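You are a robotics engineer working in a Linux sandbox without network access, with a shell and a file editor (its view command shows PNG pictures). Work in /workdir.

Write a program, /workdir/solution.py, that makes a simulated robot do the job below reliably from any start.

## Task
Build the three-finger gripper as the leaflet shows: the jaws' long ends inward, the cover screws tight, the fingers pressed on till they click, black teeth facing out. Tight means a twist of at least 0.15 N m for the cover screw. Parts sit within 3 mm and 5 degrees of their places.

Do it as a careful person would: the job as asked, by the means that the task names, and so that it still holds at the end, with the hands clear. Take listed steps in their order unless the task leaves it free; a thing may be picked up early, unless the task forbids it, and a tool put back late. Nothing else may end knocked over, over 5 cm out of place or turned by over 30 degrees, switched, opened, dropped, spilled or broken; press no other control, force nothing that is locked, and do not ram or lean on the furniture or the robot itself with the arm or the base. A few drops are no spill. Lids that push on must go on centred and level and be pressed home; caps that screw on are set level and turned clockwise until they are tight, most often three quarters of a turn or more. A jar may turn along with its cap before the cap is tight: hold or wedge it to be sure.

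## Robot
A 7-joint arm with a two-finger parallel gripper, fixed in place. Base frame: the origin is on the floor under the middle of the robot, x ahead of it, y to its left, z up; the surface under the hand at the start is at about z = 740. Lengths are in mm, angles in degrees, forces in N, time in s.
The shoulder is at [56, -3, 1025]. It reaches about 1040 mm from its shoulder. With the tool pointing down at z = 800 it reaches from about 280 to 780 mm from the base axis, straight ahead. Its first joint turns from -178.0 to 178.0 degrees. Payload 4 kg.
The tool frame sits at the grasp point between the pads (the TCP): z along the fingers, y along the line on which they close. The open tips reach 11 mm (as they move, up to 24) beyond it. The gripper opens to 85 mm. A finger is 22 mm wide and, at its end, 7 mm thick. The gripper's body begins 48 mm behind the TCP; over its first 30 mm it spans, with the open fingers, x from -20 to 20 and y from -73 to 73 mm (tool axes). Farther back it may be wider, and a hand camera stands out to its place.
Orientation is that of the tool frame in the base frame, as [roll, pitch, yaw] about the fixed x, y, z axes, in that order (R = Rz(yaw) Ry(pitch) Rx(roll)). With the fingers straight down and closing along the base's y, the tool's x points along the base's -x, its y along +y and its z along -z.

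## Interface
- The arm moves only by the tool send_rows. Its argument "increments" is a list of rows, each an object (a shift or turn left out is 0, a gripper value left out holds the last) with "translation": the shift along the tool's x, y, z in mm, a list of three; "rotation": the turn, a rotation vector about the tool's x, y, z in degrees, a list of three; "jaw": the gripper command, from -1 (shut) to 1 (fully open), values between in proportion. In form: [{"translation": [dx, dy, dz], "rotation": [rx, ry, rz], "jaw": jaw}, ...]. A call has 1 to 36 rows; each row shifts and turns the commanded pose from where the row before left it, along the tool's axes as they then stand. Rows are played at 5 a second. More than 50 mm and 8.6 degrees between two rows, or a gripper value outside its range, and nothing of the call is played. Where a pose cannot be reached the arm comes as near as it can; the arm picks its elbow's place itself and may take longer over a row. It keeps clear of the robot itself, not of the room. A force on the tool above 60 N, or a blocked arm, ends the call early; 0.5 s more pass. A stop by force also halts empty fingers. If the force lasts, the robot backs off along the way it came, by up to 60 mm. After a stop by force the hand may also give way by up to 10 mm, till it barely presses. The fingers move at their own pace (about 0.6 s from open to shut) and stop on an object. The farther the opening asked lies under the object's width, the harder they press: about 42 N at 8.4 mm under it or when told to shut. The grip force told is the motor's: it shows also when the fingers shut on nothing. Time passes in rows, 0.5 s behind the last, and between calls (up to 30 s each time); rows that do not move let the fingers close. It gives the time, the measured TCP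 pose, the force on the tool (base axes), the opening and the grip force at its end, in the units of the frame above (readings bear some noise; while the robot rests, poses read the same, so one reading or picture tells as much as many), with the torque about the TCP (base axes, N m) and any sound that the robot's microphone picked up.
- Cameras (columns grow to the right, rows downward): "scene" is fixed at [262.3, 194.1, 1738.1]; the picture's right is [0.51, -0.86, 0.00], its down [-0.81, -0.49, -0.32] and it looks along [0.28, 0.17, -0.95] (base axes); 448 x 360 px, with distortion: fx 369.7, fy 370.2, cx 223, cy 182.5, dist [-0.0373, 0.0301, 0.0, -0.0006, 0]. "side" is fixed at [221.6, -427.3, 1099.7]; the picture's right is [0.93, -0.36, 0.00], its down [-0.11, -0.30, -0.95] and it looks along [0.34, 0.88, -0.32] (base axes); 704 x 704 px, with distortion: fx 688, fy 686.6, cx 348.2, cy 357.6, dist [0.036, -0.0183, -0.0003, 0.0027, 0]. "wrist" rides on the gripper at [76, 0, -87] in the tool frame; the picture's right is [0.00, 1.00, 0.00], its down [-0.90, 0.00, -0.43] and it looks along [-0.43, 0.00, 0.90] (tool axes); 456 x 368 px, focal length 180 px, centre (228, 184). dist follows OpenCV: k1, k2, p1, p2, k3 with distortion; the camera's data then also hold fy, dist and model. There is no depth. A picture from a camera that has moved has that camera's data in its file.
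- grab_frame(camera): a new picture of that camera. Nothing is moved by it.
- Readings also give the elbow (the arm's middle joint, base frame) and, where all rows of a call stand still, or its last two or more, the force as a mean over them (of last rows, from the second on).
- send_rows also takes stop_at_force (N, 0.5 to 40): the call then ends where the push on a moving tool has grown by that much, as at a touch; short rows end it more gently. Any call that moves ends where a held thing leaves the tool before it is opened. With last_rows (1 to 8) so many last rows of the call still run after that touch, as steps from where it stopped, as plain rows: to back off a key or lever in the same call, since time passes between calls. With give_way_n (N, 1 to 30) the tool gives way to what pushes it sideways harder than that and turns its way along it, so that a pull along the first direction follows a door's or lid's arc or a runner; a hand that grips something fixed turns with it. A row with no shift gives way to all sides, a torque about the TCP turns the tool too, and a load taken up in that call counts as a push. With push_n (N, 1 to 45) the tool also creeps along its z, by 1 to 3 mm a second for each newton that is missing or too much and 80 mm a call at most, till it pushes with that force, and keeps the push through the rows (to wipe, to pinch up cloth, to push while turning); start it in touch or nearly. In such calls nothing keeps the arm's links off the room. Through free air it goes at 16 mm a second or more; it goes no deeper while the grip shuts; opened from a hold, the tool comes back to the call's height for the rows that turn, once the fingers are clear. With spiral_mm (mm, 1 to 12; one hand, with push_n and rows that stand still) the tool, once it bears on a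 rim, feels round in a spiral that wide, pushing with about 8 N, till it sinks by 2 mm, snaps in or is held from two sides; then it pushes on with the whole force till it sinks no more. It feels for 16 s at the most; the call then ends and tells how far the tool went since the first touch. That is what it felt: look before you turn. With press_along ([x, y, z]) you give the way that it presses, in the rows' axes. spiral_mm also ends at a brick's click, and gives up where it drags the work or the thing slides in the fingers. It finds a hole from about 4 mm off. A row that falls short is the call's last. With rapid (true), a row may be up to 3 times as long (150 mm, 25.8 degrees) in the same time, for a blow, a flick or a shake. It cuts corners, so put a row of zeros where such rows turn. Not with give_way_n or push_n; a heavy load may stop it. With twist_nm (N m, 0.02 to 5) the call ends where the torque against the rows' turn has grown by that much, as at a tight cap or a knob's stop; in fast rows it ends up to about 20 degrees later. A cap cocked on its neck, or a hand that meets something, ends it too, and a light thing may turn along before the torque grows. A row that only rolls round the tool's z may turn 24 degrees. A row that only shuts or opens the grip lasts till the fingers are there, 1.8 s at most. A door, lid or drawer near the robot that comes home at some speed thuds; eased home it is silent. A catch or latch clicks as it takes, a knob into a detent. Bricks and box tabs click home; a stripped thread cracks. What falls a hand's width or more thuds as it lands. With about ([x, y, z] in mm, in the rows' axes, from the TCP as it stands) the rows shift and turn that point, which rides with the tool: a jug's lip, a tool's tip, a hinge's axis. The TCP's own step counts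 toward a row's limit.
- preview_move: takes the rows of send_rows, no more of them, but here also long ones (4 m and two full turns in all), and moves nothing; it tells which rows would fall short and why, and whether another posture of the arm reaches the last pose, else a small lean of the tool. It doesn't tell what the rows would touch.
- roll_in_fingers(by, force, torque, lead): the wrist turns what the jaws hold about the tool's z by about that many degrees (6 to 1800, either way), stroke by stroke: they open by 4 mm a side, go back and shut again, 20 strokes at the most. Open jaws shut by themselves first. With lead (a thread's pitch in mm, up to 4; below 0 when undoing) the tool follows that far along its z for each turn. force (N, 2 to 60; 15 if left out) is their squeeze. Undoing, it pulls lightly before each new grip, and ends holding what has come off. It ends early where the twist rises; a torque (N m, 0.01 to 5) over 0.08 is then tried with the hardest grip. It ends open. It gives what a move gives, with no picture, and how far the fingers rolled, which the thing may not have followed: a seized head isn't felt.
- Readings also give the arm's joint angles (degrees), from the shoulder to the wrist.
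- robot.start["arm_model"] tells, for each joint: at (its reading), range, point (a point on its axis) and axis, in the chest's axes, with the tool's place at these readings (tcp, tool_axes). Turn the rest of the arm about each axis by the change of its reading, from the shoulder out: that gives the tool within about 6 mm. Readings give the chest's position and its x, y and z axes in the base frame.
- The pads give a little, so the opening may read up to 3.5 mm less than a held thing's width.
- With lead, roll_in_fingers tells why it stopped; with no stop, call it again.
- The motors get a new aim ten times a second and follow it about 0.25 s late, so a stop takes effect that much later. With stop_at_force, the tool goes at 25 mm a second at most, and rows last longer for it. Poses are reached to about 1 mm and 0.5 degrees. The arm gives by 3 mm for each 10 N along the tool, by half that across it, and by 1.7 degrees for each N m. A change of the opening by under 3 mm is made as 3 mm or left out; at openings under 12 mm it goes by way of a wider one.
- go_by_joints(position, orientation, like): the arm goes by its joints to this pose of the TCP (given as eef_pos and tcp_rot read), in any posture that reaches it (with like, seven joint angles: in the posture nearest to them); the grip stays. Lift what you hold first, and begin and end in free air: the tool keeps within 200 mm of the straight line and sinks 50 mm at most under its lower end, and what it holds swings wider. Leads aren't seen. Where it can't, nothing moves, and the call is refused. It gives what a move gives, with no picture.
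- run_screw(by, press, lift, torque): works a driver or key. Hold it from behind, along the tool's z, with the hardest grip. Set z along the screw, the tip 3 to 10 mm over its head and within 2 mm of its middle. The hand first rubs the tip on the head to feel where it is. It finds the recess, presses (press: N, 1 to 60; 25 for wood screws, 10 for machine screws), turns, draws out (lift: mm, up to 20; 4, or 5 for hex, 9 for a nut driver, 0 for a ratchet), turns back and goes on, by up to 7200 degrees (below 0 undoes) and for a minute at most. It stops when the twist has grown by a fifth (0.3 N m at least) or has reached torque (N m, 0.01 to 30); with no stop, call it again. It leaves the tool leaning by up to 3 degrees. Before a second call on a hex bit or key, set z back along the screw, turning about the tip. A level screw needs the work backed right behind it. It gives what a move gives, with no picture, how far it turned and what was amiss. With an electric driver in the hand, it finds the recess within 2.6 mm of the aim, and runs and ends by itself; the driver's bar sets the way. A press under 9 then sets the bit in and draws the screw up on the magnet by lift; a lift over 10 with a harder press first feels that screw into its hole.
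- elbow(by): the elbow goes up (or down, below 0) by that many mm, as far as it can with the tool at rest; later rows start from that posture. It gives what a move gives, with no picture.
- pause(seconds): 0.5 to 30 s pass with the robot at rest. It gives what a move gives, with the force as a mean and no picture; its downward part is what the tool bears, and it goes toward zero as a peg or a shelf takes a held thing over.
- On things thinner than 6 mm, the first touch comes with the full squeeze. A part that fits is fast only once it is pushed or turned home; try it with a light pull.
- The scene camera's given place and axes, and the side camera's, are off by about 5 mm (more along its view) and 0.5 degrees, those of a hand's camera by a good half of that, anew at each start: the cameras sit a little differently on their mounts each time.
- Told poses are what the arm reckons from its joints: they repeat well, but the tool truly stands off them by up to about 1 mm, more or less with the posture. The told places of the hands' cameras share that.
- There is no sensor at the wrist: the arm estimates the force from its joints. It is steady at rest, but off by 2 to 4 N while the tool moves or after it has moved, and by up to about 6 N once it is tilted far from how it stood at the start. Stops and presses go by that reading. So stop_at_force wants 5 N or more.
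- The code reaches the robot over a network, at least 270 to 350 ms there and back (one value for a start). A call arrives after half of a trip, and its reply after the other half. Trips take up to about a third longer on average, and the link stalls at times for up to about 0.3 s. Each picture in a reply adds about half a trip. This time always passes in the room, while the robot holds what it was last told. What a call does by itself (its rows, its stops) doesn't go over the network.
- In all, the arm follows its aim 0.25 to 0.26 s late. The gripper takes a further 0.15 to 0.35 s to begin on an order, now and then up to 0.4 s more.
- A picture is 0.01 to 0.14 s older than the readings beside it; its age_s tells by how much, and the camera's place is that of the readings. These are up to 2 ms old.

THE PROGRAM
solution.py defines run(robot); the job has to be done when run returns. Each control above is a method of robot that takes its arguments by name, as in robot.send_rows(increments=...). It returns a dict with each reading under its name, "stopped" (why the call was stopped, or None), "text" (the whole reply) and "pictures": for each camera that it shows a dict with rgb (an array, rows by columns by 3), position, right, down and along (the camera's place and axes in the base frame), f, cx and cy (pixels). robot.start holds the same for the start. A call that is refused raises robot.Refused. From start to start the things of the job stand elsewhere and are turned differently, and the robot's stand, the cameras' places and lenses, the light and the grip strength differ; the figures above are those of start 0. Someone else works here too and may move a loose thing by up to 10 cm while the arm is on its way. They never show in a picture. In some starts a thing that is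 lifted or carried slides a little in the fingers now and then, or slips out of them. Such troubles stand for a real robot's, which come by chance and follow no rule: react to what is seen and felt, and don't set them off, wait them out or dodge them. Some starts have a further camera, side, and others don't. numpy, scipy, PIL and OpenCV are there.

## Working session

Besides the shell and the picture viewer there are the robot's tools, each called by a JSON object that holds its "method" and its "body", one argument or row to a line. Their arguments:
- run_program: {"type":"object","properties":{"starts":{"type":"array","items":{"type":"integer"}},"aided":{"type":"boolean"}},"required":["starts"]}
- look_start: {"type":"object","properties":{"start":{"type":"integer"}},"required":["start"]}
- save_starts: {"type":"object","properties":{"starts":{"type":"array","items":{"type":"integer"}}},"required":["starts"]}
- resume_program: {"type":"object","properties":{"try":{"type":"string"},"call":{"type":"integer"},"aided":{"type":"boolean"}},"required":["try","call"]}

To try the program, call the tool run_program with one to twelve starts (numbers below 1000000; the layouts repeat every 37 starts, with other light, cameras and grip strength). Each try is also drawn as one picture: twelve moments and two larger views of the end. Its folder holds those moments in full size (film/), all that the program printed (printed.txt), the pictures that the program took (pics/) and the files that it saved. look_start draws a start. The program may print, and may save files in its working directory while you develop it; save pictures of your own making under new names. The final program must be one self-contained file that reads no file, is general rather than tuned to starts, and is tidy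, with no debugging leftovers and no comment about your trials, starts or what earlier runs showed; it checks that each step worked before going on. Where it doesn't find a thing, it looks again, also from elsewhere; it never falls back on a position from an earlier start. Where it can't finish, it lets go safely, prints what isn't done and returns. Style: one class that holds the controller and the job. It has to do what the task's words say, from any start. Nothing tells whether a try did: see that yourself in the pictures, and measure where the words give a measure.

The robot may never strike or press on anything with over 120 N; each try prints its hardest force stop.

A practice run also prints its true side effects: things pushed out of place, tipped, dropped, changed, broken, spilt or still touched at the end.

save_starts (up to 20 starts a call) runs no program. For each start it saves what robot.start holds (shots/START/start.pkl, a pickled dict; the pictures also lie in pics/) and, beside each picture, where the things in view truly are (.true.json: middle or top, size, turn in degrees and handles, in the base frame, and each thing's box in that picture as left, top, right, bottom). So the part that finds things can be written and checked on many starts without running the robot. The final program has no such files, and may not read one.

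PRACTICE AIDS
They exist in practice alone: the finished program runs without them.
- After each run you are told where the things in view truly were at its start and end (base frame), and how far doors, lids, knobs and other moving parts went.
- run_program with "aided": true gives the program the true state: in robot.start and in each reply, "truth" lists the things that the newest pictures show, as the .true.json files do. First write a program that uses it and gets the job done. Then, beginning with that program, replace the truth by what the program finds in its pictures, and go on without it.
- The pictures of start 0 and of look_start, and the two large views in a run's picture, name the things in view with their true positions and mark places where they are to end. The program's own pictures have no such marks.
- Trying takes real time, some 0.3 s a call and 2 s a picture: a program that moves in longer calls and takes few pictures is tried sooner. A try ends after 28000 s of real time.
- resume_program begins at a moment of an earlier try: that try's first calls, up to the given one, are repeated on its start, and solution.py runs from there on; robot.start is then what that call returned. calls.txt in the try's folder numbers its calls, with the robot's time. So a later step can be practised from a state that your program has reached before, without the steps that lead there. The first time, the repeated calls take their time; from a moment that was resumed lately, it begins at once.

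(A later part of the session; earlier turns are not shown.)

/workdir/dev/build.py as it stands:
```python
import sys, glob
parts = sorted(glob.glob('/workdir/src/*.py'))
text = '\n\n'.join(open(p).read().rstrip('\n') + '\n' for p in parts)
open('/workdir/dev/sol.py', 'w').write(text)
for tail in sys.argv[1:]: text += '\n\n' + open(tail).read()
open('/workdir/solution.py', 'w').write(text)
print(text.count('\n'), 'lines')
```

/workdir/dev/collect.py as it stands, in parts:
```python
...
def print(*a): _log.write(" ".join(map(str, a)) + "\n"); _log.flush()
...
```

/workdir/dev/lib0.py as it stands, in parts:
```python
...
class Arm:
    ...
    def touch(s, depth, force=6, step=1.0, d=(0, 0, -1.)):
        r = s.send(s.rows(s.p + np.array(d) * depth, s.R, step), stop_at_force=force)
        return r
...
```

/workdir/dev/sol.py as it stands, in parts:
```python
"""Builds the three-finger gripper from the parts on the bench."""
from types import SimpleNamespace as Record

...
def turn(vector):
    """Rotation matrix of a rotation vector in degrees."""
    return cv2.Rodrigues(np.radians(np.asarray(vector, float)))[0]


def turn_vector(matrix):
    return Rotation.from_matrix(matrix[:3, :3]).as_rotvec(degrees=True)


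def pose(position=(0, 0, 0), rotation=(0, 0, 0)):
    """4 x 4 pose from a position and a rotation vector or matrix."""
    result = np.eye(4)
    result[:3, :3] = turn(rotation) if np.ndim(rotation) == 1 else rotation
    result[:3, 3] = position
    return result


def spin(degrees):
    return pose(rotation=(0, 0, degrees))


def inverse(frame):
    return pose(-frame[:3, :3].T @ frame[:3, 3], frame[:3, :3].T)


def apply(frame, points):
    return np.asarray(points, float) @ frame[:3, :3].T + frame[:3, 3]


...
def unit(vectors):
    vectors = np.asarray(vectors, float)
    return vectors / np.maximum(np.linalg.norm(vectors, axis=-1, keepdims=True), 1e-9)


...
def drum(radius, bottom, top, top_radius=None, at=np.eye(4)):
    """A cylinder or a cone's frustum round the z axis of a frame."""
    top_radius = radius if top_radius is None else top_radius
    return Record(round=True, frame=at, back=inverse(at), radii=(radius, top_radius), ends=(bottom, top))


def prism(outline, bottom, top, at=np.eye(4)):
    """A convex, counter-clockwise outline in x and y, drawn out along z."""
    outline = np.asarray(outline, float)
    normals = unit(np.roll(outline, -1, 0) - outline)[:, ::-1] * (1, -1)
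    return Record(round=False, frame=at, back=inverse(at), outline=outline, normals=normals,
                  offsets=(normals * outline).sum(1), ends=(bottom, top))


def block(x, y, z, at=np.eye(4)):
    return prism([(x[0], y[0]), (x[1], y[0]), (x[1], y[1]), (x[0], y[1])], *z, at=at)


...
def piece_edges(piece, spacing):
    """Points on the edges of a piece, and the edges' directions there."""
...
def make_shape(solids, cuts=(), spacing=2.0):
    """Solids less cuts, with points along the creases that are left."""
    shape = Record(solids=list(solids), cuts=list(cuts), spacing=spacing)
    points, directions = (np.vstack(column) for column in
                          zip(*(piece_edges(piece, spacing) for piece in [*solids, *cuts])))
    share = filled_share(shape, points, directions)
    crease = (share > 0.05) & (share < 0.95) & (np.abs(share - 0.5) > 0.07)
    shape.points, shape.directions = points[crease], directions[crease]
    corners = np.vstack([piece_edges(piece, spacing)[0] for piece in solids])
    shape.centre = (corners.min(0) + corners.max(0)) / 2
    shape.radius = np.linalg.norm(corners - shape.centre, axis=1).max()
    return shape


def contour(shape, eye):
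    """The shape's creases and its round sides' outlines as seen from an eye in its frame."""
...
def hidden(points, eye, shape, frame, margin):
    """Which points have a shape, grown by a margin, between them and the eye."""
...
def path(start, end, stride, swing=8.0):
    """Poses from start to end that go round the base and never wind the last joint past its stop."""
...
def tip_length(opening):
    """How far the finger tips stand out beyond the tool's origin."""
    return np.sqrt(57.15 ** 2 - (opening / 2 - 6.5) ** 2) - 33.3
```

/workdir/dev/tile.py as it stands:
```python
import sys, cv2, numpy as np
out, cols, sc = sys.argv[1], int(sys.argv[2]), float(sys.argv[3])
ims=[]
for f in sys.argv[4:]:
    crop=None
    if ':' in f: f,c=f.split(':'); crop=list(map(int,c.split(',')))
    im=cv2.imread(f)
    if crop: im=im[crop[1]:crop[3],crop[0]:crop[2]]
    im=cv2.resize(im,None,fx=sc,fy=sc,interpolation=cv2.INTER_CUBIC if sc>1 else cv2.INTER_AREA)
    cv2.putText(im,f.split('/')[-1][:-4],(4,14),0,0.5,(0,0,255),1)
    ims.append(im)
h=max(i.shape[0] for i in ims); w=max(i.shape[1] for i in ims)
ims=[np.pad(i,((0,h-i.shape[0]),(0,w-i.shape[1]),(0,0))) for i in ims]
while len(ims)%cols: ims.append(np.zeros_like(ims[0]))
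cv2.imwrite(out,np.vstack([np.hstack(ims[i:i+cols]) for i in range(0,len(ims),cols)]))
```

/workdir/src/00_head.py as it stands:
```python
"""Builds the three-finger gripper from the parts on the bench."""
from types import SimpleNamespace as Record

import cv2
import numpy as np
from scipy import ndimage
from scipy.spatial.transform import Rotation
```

View /workdir/view/a.png

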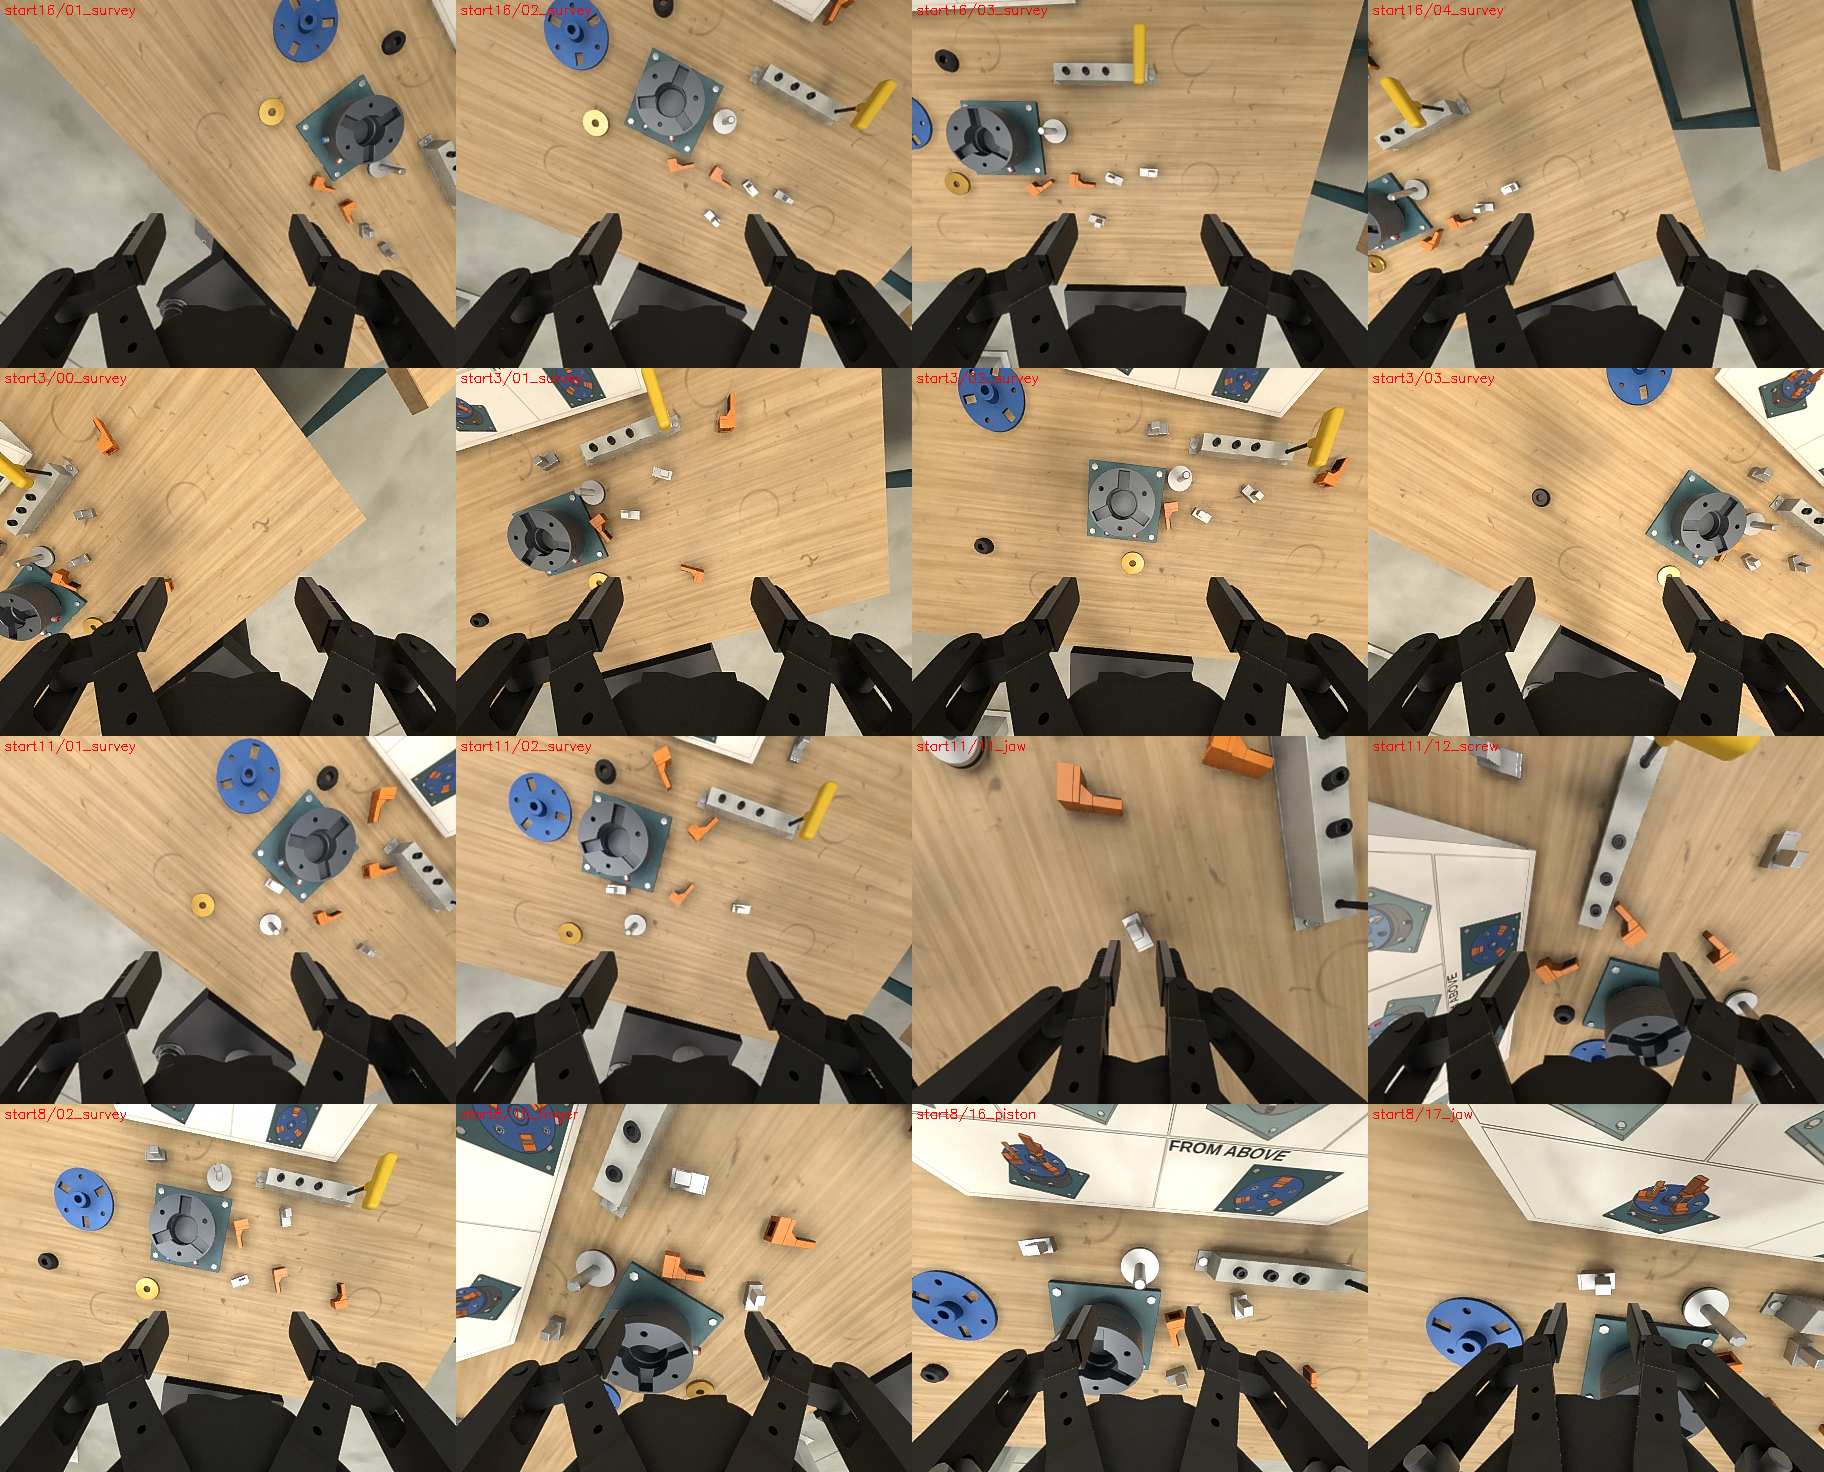

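```bash
cd /workdir; python3 - <<'E'
s=open('src/10_geo.py').read()
s=s.replace('''    corners = np.vstack([piece_edges(piece, spacing)[0] for piece in solids])
    shape.centre = (corners.min(0) + corners.max(0)) / 2
    shape.radius = np.linalg.norm(corners - shape.centre, axis=1).max()
''','''    shape.corners = np.vstack([piece.corners for piece in solids])
    shape.centre = (shape.corners.min(0) + shape.corners.max(0)) / 2
    shape.radius = np.linalg.norm(shape.corners - shape.centre, axis=1).max()
''')
s=s.replace('''    return Record(round=True, frame=at, back=inverse(at), radii=(radius, top_radius), ends=(bottom, top))
''','''    angle = np.radians(np.arange(0, 360, 15))
    corners = [(size * np.cos(a), size * np.sin(a), z) for size, z in ((radius, bottom), (top_radius, top)) for a in angle]
    return Record(round=True, frame=at, back=inverse(at), radii=(radius, top_radius), ends=(bottom, top),
                  corners=apply(at, corners))
''')
s=s.replace('''                  offsets=(normals * outline).sum(1), ends=(bottom, top))
''','''                  offsets=(normals * outline).sum(1), ends=(bottom, top),
                  corners=apply(at, [(x, y, z) for x, y in outline for z in (bottom, top)]))
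''')
s=s.replace('''    """A convex, counter-clockwise outline in x and y, drawn out along z."""
    outline = np.asarray(outline, float)
''','''    """The convex hull of an outline in x and y, drawn out along z."""
    outline = cv2.convexHull(np.asarray(outline, np.float32))[:, 0].astype(float)
''')
open('src/10_geo.py','w').write(s)
E
cat >> src/20_arm.py <<'E'


ACROSS_X = pose(rotation=(0, 90, 0)) @ spin(90)
ACROSS_Y = pose(rotation=(90, 0, 0))


@lru_cache(maxsize=None)
def fingers_shape(narrow, wide):
    """The room that the fingers and the palm take up between two openings, in the tool's frame."""
    inner, outer, short, long = narrow / 2, wide / 2, tip_length(wide), tip_length(narrow)
    pad = [(inner, long), (outer + 7, long), (outer + 14, long - 8), (outer + 14, short - 38), (inner, short - 38)]
    links = [(inner, long - 38), (outer + 15, long - 38), (outer + 33, long - 49), (outer + 33, short - 58),
             (63, -58), (70, -90), (8, -90), (8, -48)]
    solids = [block((-20, 20), (-25, 25), (-90, -48))]
    for hand in (1, -1):
        solids += [prism(np.multiply(outline, (hand, 1)), -half, half, ACROSS_X)
                   for outline, half in ((pad, 11), (links, 20))]
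    return make_shape(solids, spacing=4)


WRIST = make_shape([drum(40, -150, -70), drum(49, -330, -150), block((-57, 0), (-19, 19), (-120, -73)),
                    block((0, 97), (-27, 27), (-118, -73)), block((0, 90), (-50, 50), (-175, -125))], spacing=9)
E
sed -i 's/^from types import/from functools import lru_cache\nfrom types import/' src/00_head.py
cat > src/40_vision.py <<'E'
# ---------------------------------------------------------------- pictures

def make_view(picture, tool, opening, mount):
    """A picture of the hand's camera; mount is how the camera sits against its told place."""
    axes = Rotation.from_matrix(np.array([picture['right'], picture['down'], picture['along']]).T).as_matrix()
    told = pose(picture['position'], axes)
    image = cv2.GaussianBlur(np.asarray(picture['rgb'], np.float32), (0, 0), 0.5)
    return Record(told=told, frame=told @ mount, focal=picture['f'], image=image, size=image.shape[:2],
                  centre=np.array([picture['cx'], picture['cy']]) - 0.5,
                  hand=Record(shape=fingers_shape(round(opening), round(opening)), frame=tool))


def to_pixels(view, local):
    return local[..., :2] / np.maximum(local[..., 2:], 1.0) * view.focal + view.centre


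def project(view, points):
    return to_pixels(view, apply(inverse(view.frame), points))


def on_level(view, pixels, height):
    """Where the rays through pixels meet a level plane; far away for those that never do."""
    flat = (np.asarray(pixels, float) - view.centre) / view.focal
    rays = np.concatenate([flat, np.ones_like(flat[..., :1])], -1) @ view.frame[:3, :3].T
    return view.frame[:3, 3] + rays * (height - view.frame[2, 3]) / np.minimum(rays[..., 2:], -1e-3)


def inside(view, pixels, border=0):
    return ((pixels >= border) & (pixels <= np.array(view.size[::-1]) - 1 - border)).all(-1)


def paint(mask, view, shape, frame, origin=(0, 0)):
    """Fills a shape's silhouette into a mask whose corner lies at a pixel of the view."""
    local = inverse(view.frame) @ frame
    for piece in shape.solids:
        corners = apply(local, piece.corners)
        if corners[:, 2].min() > 5:
            outline = np.round((to_pixels(view, corners) - origin) * 8).astype(np.int32)
            cv2.fillConvexPoly(mask, cv2.convexHull(outline), 1, shift=3)
    return mask


def covered(view, bodies, grow):
    mask = np.zeros(view.size, np.uint8)
    for body in bodies:
        paint(mask, view, body.shape, body.frame)
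    return cv2.dilate(mask, np.ones((2 * grow + 1,) * 2, np.uint8)) > 0


def seen_edges(view, shape, frame, blockers):
    eye = view.frame[:3, 3]
    points, directions = contour(shape, apply(inverse(frame), eye))
    placed = apply(frame, points)
    keep = np.flatnonzero(inside(view, project(view, placed), 3))
    keep = keep[~hidden(placed[keep], eye, shape, frame, -0.15)]
    for body in (view.hand, *blockers):
        keep = keep[~hidden(placed[keep], eye, body.shape, body.frame, 1.0 if body is view.hand else -0.15)]
    return points[keep], directions[keep]


def nearest_edges(view, pixels, normals, reach):
    """How far along each normal the likeliest edge of the picture lies, and its contrast."""
    steps = np.arange(-reach - 1, reach + 1.01, 0.5)
    tangents = normals[:, ::-1] * (1, -1)
    profile = 0
    for along in (-1, 0, 1):
        grid = ((pixels + along * tangents)[:, None] + steps[:, None] * normals[:, None]).astype(np.float32)
        profile = profile + cv2.remap(view.image, grid, None, cv2.INTER_CUBIC, borderMode=cv2.BORDER_REPLICATE) / 3
    slope = np.linalg.norm(profile[:, 2:] - profile[:, :-2], axis=2) / np.sqrt(3)
    before, middle, after = slope[:, :-2], slope[:, 1:-1], slope[:, 2:]
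    steps = steps[2:-2]
    merit = np.where((middle >= before) & (middle > after), np.minimum(middle, 25), 0)
    merit = merit * np.exp(-0.5 * (steps / (0.6 * reach)) ** 2)
    best = np.arange(len(pixels)), merit.argmax(1)
    bend = np.minimum(before[best] - 2 * middle[best] + after[best], -1e-6)
    offset = steps[best[1]] + np.clip(0.25 * (before[best] - after[best]) / bend, -0.5, 0.5)
    return offset, np.where(merit[best] > 0, middle[best], 0)


def fit_edges(shape, views, place, spread, reaches=(4, 2.5, 1.5, 1.5), blockers=()):
    """Lays a shape's edges on those of the pictures.

    place(values, index) is the shape's pose as seen through views[index].frame, and spread is how far each value
    is expected from zero. Gives the values, the share of the edges that was found and their number.
    """
    spread = np.asarray(spread, float)
    values = np.zeros(len(spread))
    for round_number, reach in enumerate(reaches):
        if round_number % 2 == 0:
            edges = [seen_edges(view, shape, place(values, index), blockers) for index, view in enumerate(views)]
        slopes, offsets, weights, lengths = [], [], [], []
        for index, (view, (points, directions)) in enumerate(zip(views, edges)):
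            if not len(points):
                continue
            pixels = project(view, apply(place(values, index), points))
            tangents = project(view, apply(place(values, index), points + directions * shape.spacing)) - pixels
            normals = unit(tangents)[:, ::-1] * (1, -1)
            offset, contrast = nearest_edges(view, pixels, normals, reach)
            slopes.append(np.array([((project(view, apply(place(values + nudge, index), points)) - pixels) * normals).sum(1)
                                    for nudge in 0.01 * np.eye(len(values))]).T / 0.01)
            offsets.append(offset)
            weights.append(np.clip((contrast - 2) / 10, 0, 1))
            lengths.append(np.minimum(np.linalg.norm(tangents, axis=1), 2) / 2)
        if not slopes:
            return Record(values=values, support=0.0, length=0.0)
        slope, offset, weight, length = (np.concatenate(column) for column in (slopes, offsets, weights, lengths))
        step = np.zeros(len(values))
        for _ in range(6):
            miss = offset - slope @ step
            trust = weight * length / (1 + (miss / (0.25 * reach)) ** 2)
            step = np.linalg.solve(slope.T @ (slope * trust[:, None]) + np.diag(spread ** -2.0),
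                                   slope.T @ (trust * offset) - values / spread ** 2)
        values = values + step
    support = (weight * length * np.exp(-(miss / 0.7) ** 2)).sum() / length.sum()
    return Record(values=values, support=float(support), length=float(2 * length.sum()))


def moved(frame, values):
    """A pose shifted by values[:3] and turned about its own origin by values[3:], in base axes."""
    return pose(frame[:3, 3] + values[:3], turn(values[3:]) @ frame[:3, :3])


def calibrate(shape, frame, views, blockers=()):
    """The camera's true seat on the hand, and a shape's pose, from views of it from several sides."""
    def seat(values):
        return pose(values[:3], values[3:6])

    def place(values, index):
        slack = values[12 + 6 * index:18 + 6 * index]
        view = views[index]
        return view.frame @ inverse(moved(view.told @ seat(values), slack)) @ moved(frame, values[6:12])

    spread = [4, 4, 4, 0.4, 0.4, 0.4] + [10, 10, 0.1, 0.1, 0.1, 5] + [0.4, 0.4, 0.4, 0.06, 0.06, 0.06] * len(views)
    found = fit_edges(shape, views, place, spread, (9, 7, 5, 3, 2, 1.5, 1.5), blockers)
    return seat(found.values), moved(frame, found.values[6:12]), found.support
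E
cat > dev/data.py <<'E'
import sys, glob, pickle, os
sys.path.insert(0, '/workdir/dev')
from sol import *
np.set_printoptions(precision=2, suppress=True, linewidth=170)
RUNS = sorted(glob.glob('/workdir/runs/013_*') + glob.glob('/workdir/runs/014_*'))
def load(f, mount=np.eye(4)):
    d = pickle.load(open(f, 'rb'))
    v = make_view(d['pic'], pose(d['pos'], Rotation.from_euler('xyz', d['rot'], degrees=True).as_matrix()), d.get('w', 85), mount)
    v.truth = d.get('truth'); v.name = f; v.rgb = d['pic']['rgb']; return v
def overlay(v, bodies, sc=4, box=None, at=None, blockers=None):
    im = cv2.resize(v.rgb[:, :, ::-1], None, fx=sc, fy=sc, interpolation=cv2.INTER_CUBIC); allp = []
    for b in bodies:
        p, d = seen_edges(v, b.shape, b.frame, [o for o in (bodies if blockers is None else blockers) if o is not b]); px = project(v, apply(b.frame, p)); allp.append(px)
        for q in (px + 0.5) * sc - 0.5: cv2.circle(im, tuple(np.round(q * 8).astype(int)), 6 if sc > 2 else 3, (0, 255, 0), -1, cv2.LINE_AA, 3)
    if box is None: return im
    c = project(v, apply(bodies[0].frame, bodies[0].shape.centre) if at is None else np.array(at, float)).astype(int)
    lo = np.clip(c - box // 2, 0, np.array(v.size[::-1]) - box); hi = lo + box
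    return im[lo[1]*sc:hi[1]*sc, lo[0]*sc:hi[0]*sc].copy()
def tile(ims, cols, out='/workdir/view/a.png'):
    h = max(i.shape[0] for i in ims); w = max(i.shape[1] for i in ims)
    ims = [np.pad(i, ((0, h - i.shape[0]), (0, w - i.shape[1]), (0, 0))) for i in ims]
    while len(ims) % cols: ims.append(np.zeros_like(ims[0]))
    cv2.imwrite(out, np.vstack([np.hstack(ims[i:i+cols]) for i in range(0, len(ims), cols)]))
def label(im, text): cv2.putText(im, text, (3, 13), 0, 0.42, (0, 0, 255), 1); return im
E
cat > dev/t1.py <<'E'
from data import *
import time
cuts=[drum(28.3,50,72),drum(25.2,32,50)]
for k in range(3): cuts+=[block((10,56),(-9.7,9.7),(58,72),spin(120*k)),drum(3.9,58,72,at=spin(120*k+60)@pose((44,0,0)))]
S=make_shape([block((-78,78),(-78,78),(0,10)),drum(60,10,72)],cuts,2.5)
out={}
for r in RUNS:
    H=pickle.load(open(r+'/H.npy','rb')); H[2,3]=pickle.load(open(r+'/touch.npy','rb'))[2]-96+0.15
    vs=[load(f) for f in sorted(glob.glob(r+'/*housing.pkl'))]
    t=time.time(); m,F,s=calibrate(S,H,vs)
    print(r[-8:],m[:3,3],turn_vector(m),F[:3,3]-H[:3,3],turn_vector(inverse(H)@F),round(s,2),round(time.time()-t,1)); out[r]=(m,F)
pickle.dump(out,open('/workdir/dev/cal.pkl','wb'))
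ims=[]
for f in sorted(glob.glob(r+'/*housing.pkl'))[:4]+sorted(glob.glob(r+'/*touch.pkl'))+sorted(glob.glob(r+'/*jaw.pkl'))[:1]:
    v=load(f,m); im=overlay(v,[Record(shape=S,frame=F)],2); k=cv2.resize(covered(v,[v.hand],0).astype(np.uint8),None,fx=2,fy=2); im[cv2.morphologyEx(k,cv2.MORPH_GRADIENT,np.ones((2,2)))>0]=(0,0,255); ims.append(cv2.resize(im,None,fx=.7,fy=.7,interpolation=cv2.INTER_AREA))
tile(ims,3)
E
python3 dev/build.py; python3 dev/t1.py
```

```text
414 lines
3_start1 [ 0.89 -1.74 -6.26] [-0.51  0.14 -0.17] [-0.69  0.2  -0.02] [-0.04  0.   -0.07] 0.75 0.5
_start25 [ 0.7  -1.53 -2.62] [-0.15  0.12 -0.01] [ 0.15 -0.47 -0.01] [-0.02 -0.03 -0.11] 0.63 0.5
_start28 [ 1.89 -0.87 -2.89] [-0.24 -0.02  0.05] [-0.37 -0.34 -0.01] [-0.04  0.11  0.26] 0.75 0.4
4_start0 [-3.02 -3.81  4.22] [-0.24  0.11 -0.1 ] [-0.22  0.13 -0.  ] [-0.    0.08 -0.03] 0.64 0.4
_start11 [ 1.35 -1.81  3.17] [-0.35 -0.13 -0.28] [-0.67  0.8  -0.01] [-0.04  0.02 -0.03] 0.72 0.4
_start13 [-3.51  3.14 -3.03] [-0.11 -0.1   0.06] [ 0.02 -0.98 -0.01] [-0.06  0.11  0.14] 0.64 0.4
_start14 [ 1.65 -2.16 -5.44] [-0.18 -0.16 -0.06] [-0.43  0.43 -0.01] [-0.04  0.09 -0.01] 0.67 0.4
_start16 [ 0.77 -1.45 -3.04] [-0.3  -0.18 -0.29] [-0.13  0.26 -0.01] [-0.07  0.02 -0.04] 0.73 0.5
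_start17 [ 3.92 -1.04 -1.44] [-0.38  0.05 -0.25] [ 0.41 -0.68 -0.02] [-0.02 -0.01  0.13] 0.67 0.4
_start19 [-2.02  1.29  2.18] [-0.35 -0.35  0.02] [-0.23  0.69 -0.01] [0.02 0.08 0.06] 0.58 0.4
4_start3 [-1.63  2.38  1.59] [-0.12 -0.22 -0.11] [-0.32  0.41 -0.01] [0.02 0.07 0.24] 0.76 0.5
4_start4 [ 1.77 -2.62 -0.25] [-0.17  0.01  0.13] [-0.15  0.48 -0.02] [-0.02  0.03 -0.07] 0.63 0.5
4_start6 [-1.59 -2.24 -1.91] [0.02 0.28 0.18] [-0.03  0.38 -0.01] [-0.01  0.02  0.09] 0.74 0.4
4_start7 [-0.2  -0.86 -6.03] [-0.12 -0.05  0.03] [-0.93  0.9  -0.01] [0.01 0.13 0.1 ] 0.72 0.4
4_start8 [-0.17  2.73 -5.83] [-0.24 -0.25 -0.22] [-0.87  0.53 -0.01] [-0.    0.12  0.02] 0.75 0.4
```

View /workdir/view/a.png

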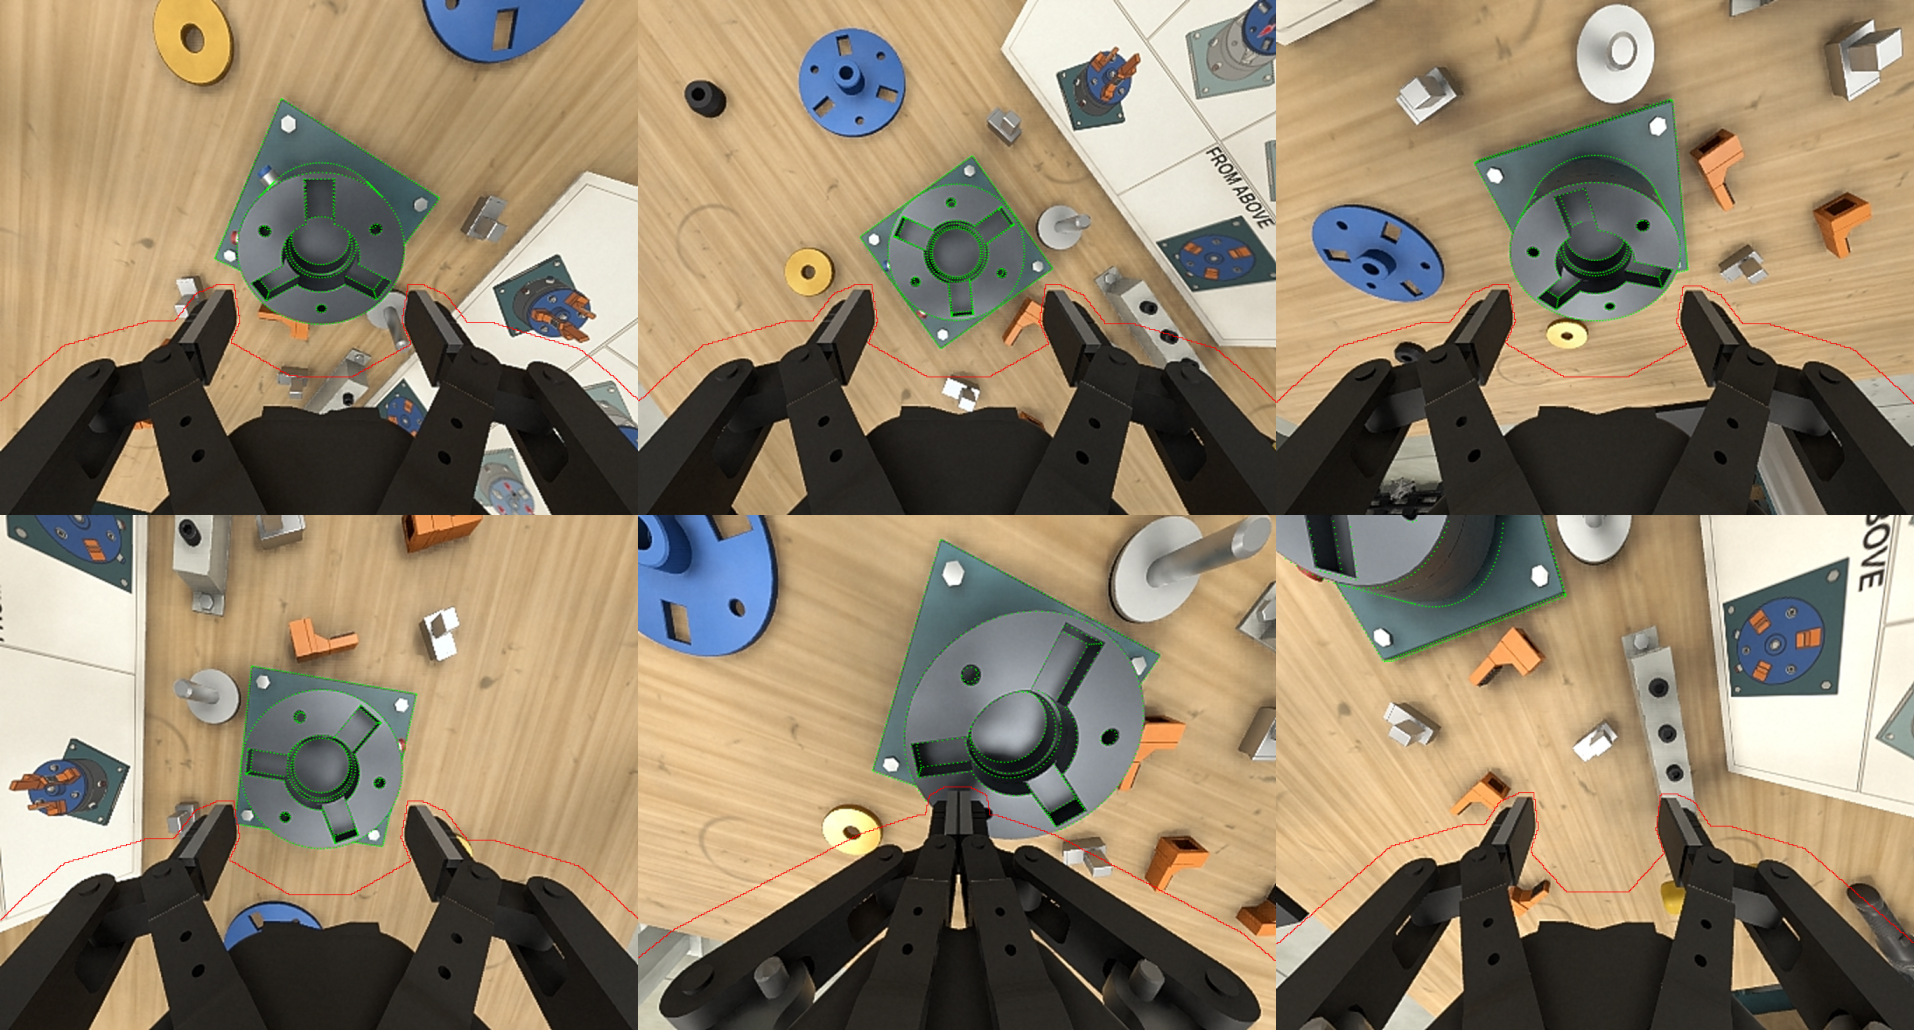

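```bash
cd /workdir; cat > dev/t2.py <<'E'
from data import *
cal=pickle.load(open('dev/cal.pkl','rb'))
r='/workdir/runs/014_start8'; m,F=cal[r]
fs=sorted(glob.glob(r+'/*.pkl')); by={}
for f in fs: by.setdefault(round(pickle.load(open(f,'rb'))['w']/5)*5,f)
print(by.keys())
ims=[]
for w in (85,45,25,0):
  if w not in by: continue
  v=load(by[w],m)
  for X in (11,):
    y,z=np.meshgrid(np.arange(-10,90,0.2),np.arange(35,-90,-0.2))
    px=project(v,apply(v.hand.frame,np.stack([y*0+X,y,z],-1))).astype(np.float32)
    im=cv2.remap((255*(v.rgb[:,:,::-1]/255.)**0.5).astype(np.uint8),px,None,cv2.INTER_CUBIC)
    for a in range(0,90,10): cv2.line(im,((a+10)*5,0),((a+10)*5,625),(0,200,0),1); cv2.putText(im,str(a),((a+10)*5,12),0,.4,(255,0,0))
    for a in range(30,-90,-10): cv2.line(im,(0,(35-a)*5),(500,(35-a)*5),(0,200,0),1); cv2.putText(im,str(a),(0,(35-a)*5),0,.4,(255,0,0))
    ims.append(im)
tile(ims,4)
E
python3 dev/t2.py;  python3 dev/tile.py view/b.png 2 1.6 runs/010_start19/finger_s1.png:100,0,600,450 runs/010_start19/finger_s2.png:204,0,704,450
```

```text
dict_keys([85, 0, 45, 65])
```

View /workdir/view/a.png

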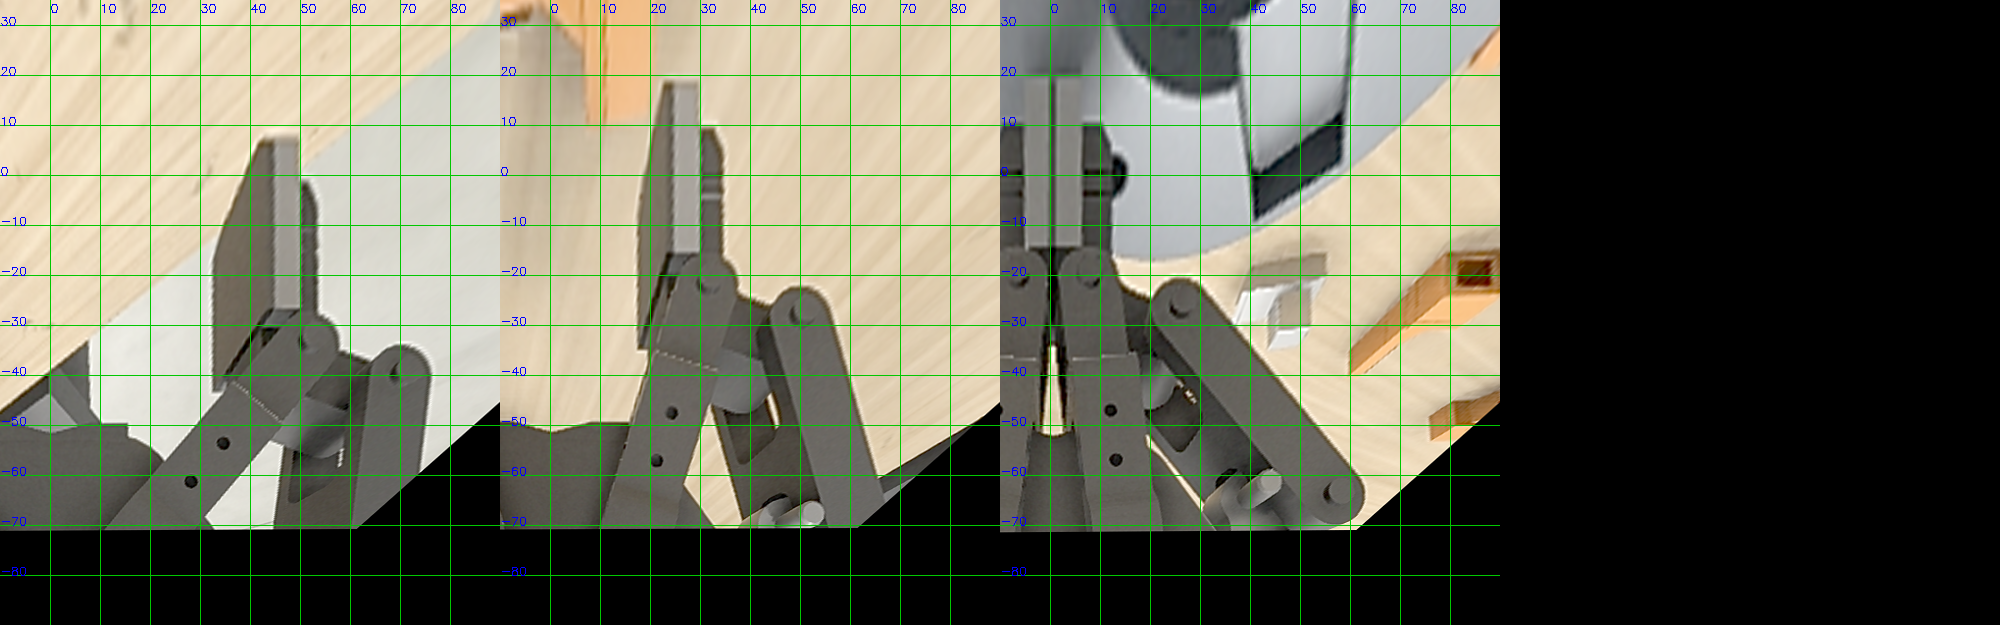

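View /workdir/view/b.png

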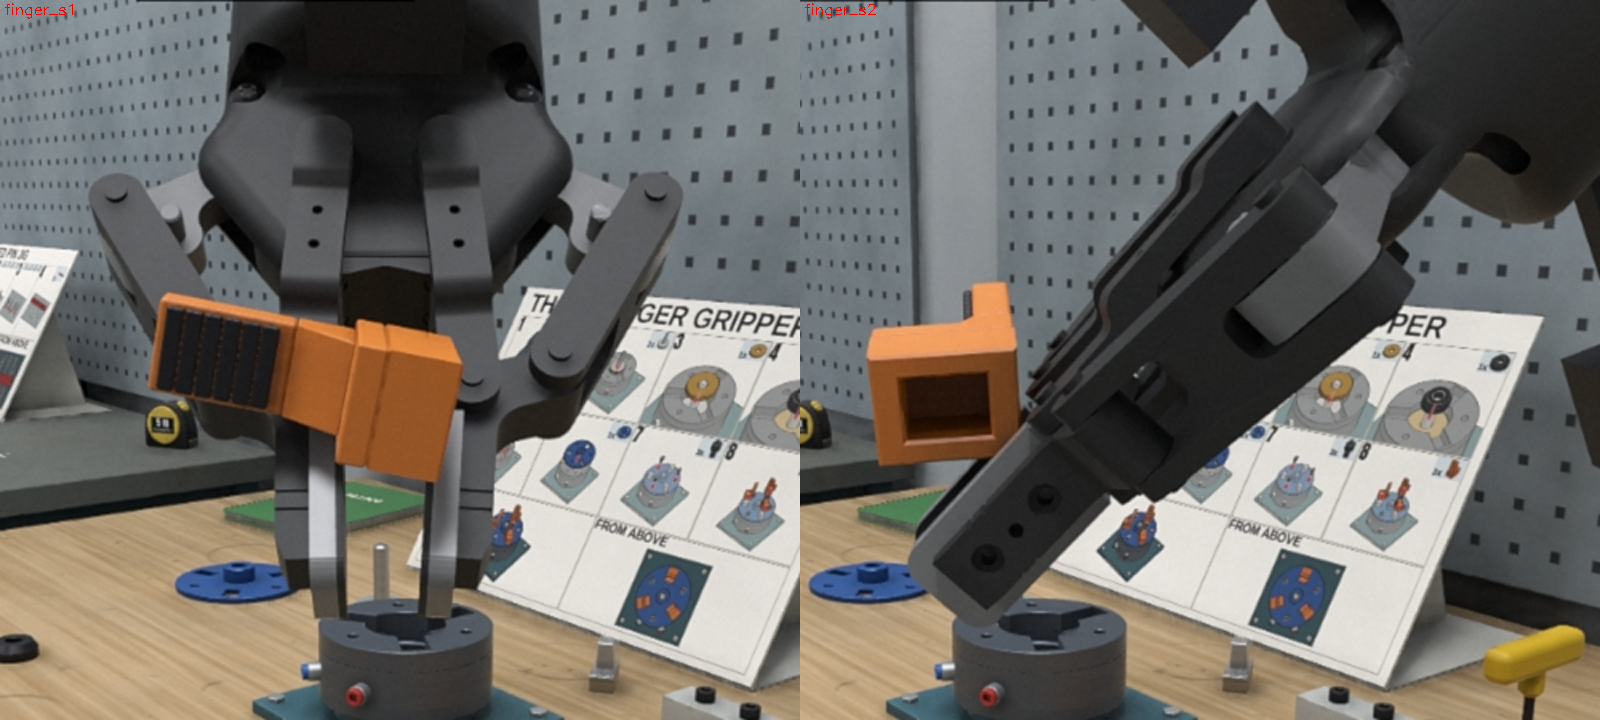

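```bash
cd /workdir; python3 - <<'E'
s=open('src/20_arm.py').read()
a=s.index("    pad = [(inner, long)"); b=s.index("    return make_shape(solids, spacing=4)")
s=s[:a]+'''    pad = [(inner, long), (outer + 7, long), (outer + 7, short - 38), (inner, short - 38)]
    back = [(inner, long - 6), (outer + 11, long - 6), (outer + 14, long - 12), (outer + 14, short - 42),
            (inner, short - 42)]
    links = [(inner, long - 38), (outer + 14, long - 38), (outer + 32, long - 46), (outer + 32, short - 56),
             (68, -58 - 0.28 * narrow), (68, -92), (8, -92), (8, -77)]
    solids = [block((-20, 20), (-42, 42), (-92, -48))]
    for hand in (1, -1):
        solids += [prism(np.multiply(outline, (hand, 1)), -half, half, ACROSS_X)
                   for outline, half in ((pad, 11), (back, 8), (links, 15))]
'''+s[b:]
open('src/20_arm.py','w').write(s)
E
python3 dev/build.py
cat > dev/t3.py <<'E'
from data import *
cal=pickle.load(open('/workdir/dev/cal.pkl','rb'))
def truth_frame(t):
    c=np.array(t['centre'],float); n=t['name']; y=t['yaw']
    if 'jaw' in n: return pose((c[0],c[1],740),(0,0,y))@pose((6.3,0,0))
    if 'finger' in n: return pose((c[0],c[1],750.2),(0,0,y))@pose(rotation=(93,0,0))@pose((0,0,-28))
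    if 'cover' in n and 'screw' not in n: return pose((c[0],c[1],740),(0,0,y+90))
    if 'screw' in n: return pose((c[0],c[1],762))
    return pose((c[0],c[1],740))
def samples(word,limit=24):
    out=[]
    for r in RUNS:
        m,F=cal[r]
        for f in sorted(glob.glob(r+'/*.pkl')):
            if 'survey' in f: continue
            v=load(f,m)
            for t in v.truth:
                if t['name'].split()[-1]!=word: continue
                T=truth_frame(t); q=apply(inverse(v.frame),T[:3,3]); px=project(v,T[:3,3])
                if inside(v,px,45) and px[1]<200 and np.linalg.norm((T-F)[:2,3])>125: out.append((np.linalg.norm(q),v,T))
    out.sort(key=lambda o:o[0]); return [(v,T) for _,v,T in out[:limit]]
def jaw(P): return make_shape([prism([(P['b'],0),(P['o'],0),(P['o'],P['h']),(P['t'],P['h']),(P['t'],P['h']-P['n']),(P['b'],P['k'])],-P['w'],P['w'],ACROSS_Y),block((-P['px'],P['px']),(-P['py'],P['py']),(P['h'],34))],spacing=1.5)
def finger(P): return make_shape([block((-14,14),(-11,11),(0,P['h'])),prism([(-14,P['h']),(P['gx'],P['h']),(P['xt'],P['gz']),(-14,P['gz'])],-P['w'],P['w'],ACROSS_Y),block((-14,P['xt']),(-P['w'],P['w']),(P['gz'],56)),block((P['xt'],P['te']),(-P['tw'],P['tw']),(P['t0'],P['t1']))],[block((-P['sx'],P['sx']),(-P['sy'],P['sy']),(-1,14))],1.5)
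def piston(P): return make_shape([drum(P['R'],0,P['h']),drum(P['r'],P['h'],65)])
def ring(P): return make_shape([drum(P['R'],0,P['h'])],[drum(P['r'],0,P['h'])])
def cone(P): return make_shape([drum(P['R'],0,P['k']),drum(P['R'],P['k'],14,P['T'])],[drum(P['r'],0,14)],1.5)
def cover(P):
    cuts=[drum(P['r'],0,20)]
    for k in range(3): cuts+=[block((P['w0'],P['w1']),(-P['ww'],P['ww']),(0,6),spin(120*k)),drum(P['hr'],0,6,at=spin(120*k+60)@pose((44,0,0)))]
    return make_shape([drum(P['R'],0,6),drum(P['hub'],6,20)],cuts)
M=dict(jaw=(jaw,dict(b=-23,o=13,h=14,t=-26,n=3,k=3,w=9,px=8,py=6)),
 finger=(finger,dict(h=19.5,gx=2,xt=-6,gz=30,w=8.7,te=-4,tw=7.7,t0=30.5,t1=54,sx=9,sy=7.3)),
 piston=(piston,dict(R=24.5,h=12,r=7)),ring=(ring,dict(R=27.5,h=8,r=8)),cone=(cone,dict(R=19,k=6,T=14,r=7.5)),
 cover=(cover,dict(r=7.7,w0=31,w1=53.5,ww=7.3,hr=4.7,R=60,hub=14.8)))
if __name__=='__main__':
  ims=[]
  for word in sys.argv[1:]:
    build,P=M[word]; S=samples(word,16)
    def score(P,reaches=(1.5,1.5),keep=False):
        sh=build(P); tot=[]
        for i,(v,T) in enumerate(S):
            r=fit_edges(sh,[v],lambda x,_:moved(T,np.r_[x[:3],0,0,x[3]]),[3,3,.3,4],reaches); tot.append(r.support)
            if keep: S[i]=(v,moved(T,np.r_[r.values[:3],0,0,r.values[3]]))
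        return np.mean(tot)
    score(P,(4,2.5,1.5,1.5),True)
    for st in (0.6,0.3):
        best=score(P,keep=True); best=score(P)
        for k in P:
            for d in (st,-st):
                for _ in range(4):
                    s=score({**P,k:P[k]+d})
                    if s<=best+0.001: break
                    best=s; P[k]+=d
    print(word,round(best,2),{k:round(x,1) for k,x in P.items()}); sh=build(P)
    box=dict(cover=160,piston=120,ring=80).get(word,60)
    for v,T in S[:8:2]:
        ims+=[cv2.resize(overlay(v,[Record(shape=sh,frame=T)],6,box),(240,240),interpolation=cv2.INTER_AREA)]
        c=project(v,apply(T,sh.centre)).astype(int); lo=np.clip(c-box//2,0,np.array(v.size[::-1])-box); ims+=[cv2.resize(v.rgb[lo[1]:lo[1]+box,lo[0]:lo[0]+box,::-1],(240,240),interpolation=cv2.INTER_CUBIC)]
  tile(ims,8,f'/workdir/view/{sys.argv[1]}.png')
E
export OMP_NUM_THREADS=1 OPENBLAS_NUM_THREADS=1; (python3 dev/t3.py jaw cone ring piston & python3 dev/t3.py finger cover; wait); python3 dev/tile.py view/a.png 1 1 view/jaw.png view/finger.png
```

```text
416 lines
jaw 0.78 {'b': -21.5, 'o': 13, 'h': 13.1, 't': -25.7, 'n': 3, 'k': 3, 'w': 9, 'px': 7.4, 'py': 5.4}
cone 0.78 {'R': 19, 'k': 7.2, 'T': 15.2, 'r': 7.5}
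ring 0.78 {'R': 26.3, 'h': 9.2, 'r': 8}
piston 0.75 {'R': 24.5, 'h': 12.6, 'r': 6.7}
finger 0.75 {'h': 18.6, 'gx': 2, 'xt': -6, 'gz': 30, 'w': 8.4, 'te': -4, 'tw': 7.7, 't0': 29.3, 't1': 54.6, 'sx': 8.4, 'sy': 7.3}
cover 0.8 {'r': 7.4, 'w0': 30.7, 'w1': 53.5, 'ww': 7.3, 'hr': 4.7, 'R': 60, 'hub': 15.1}
```

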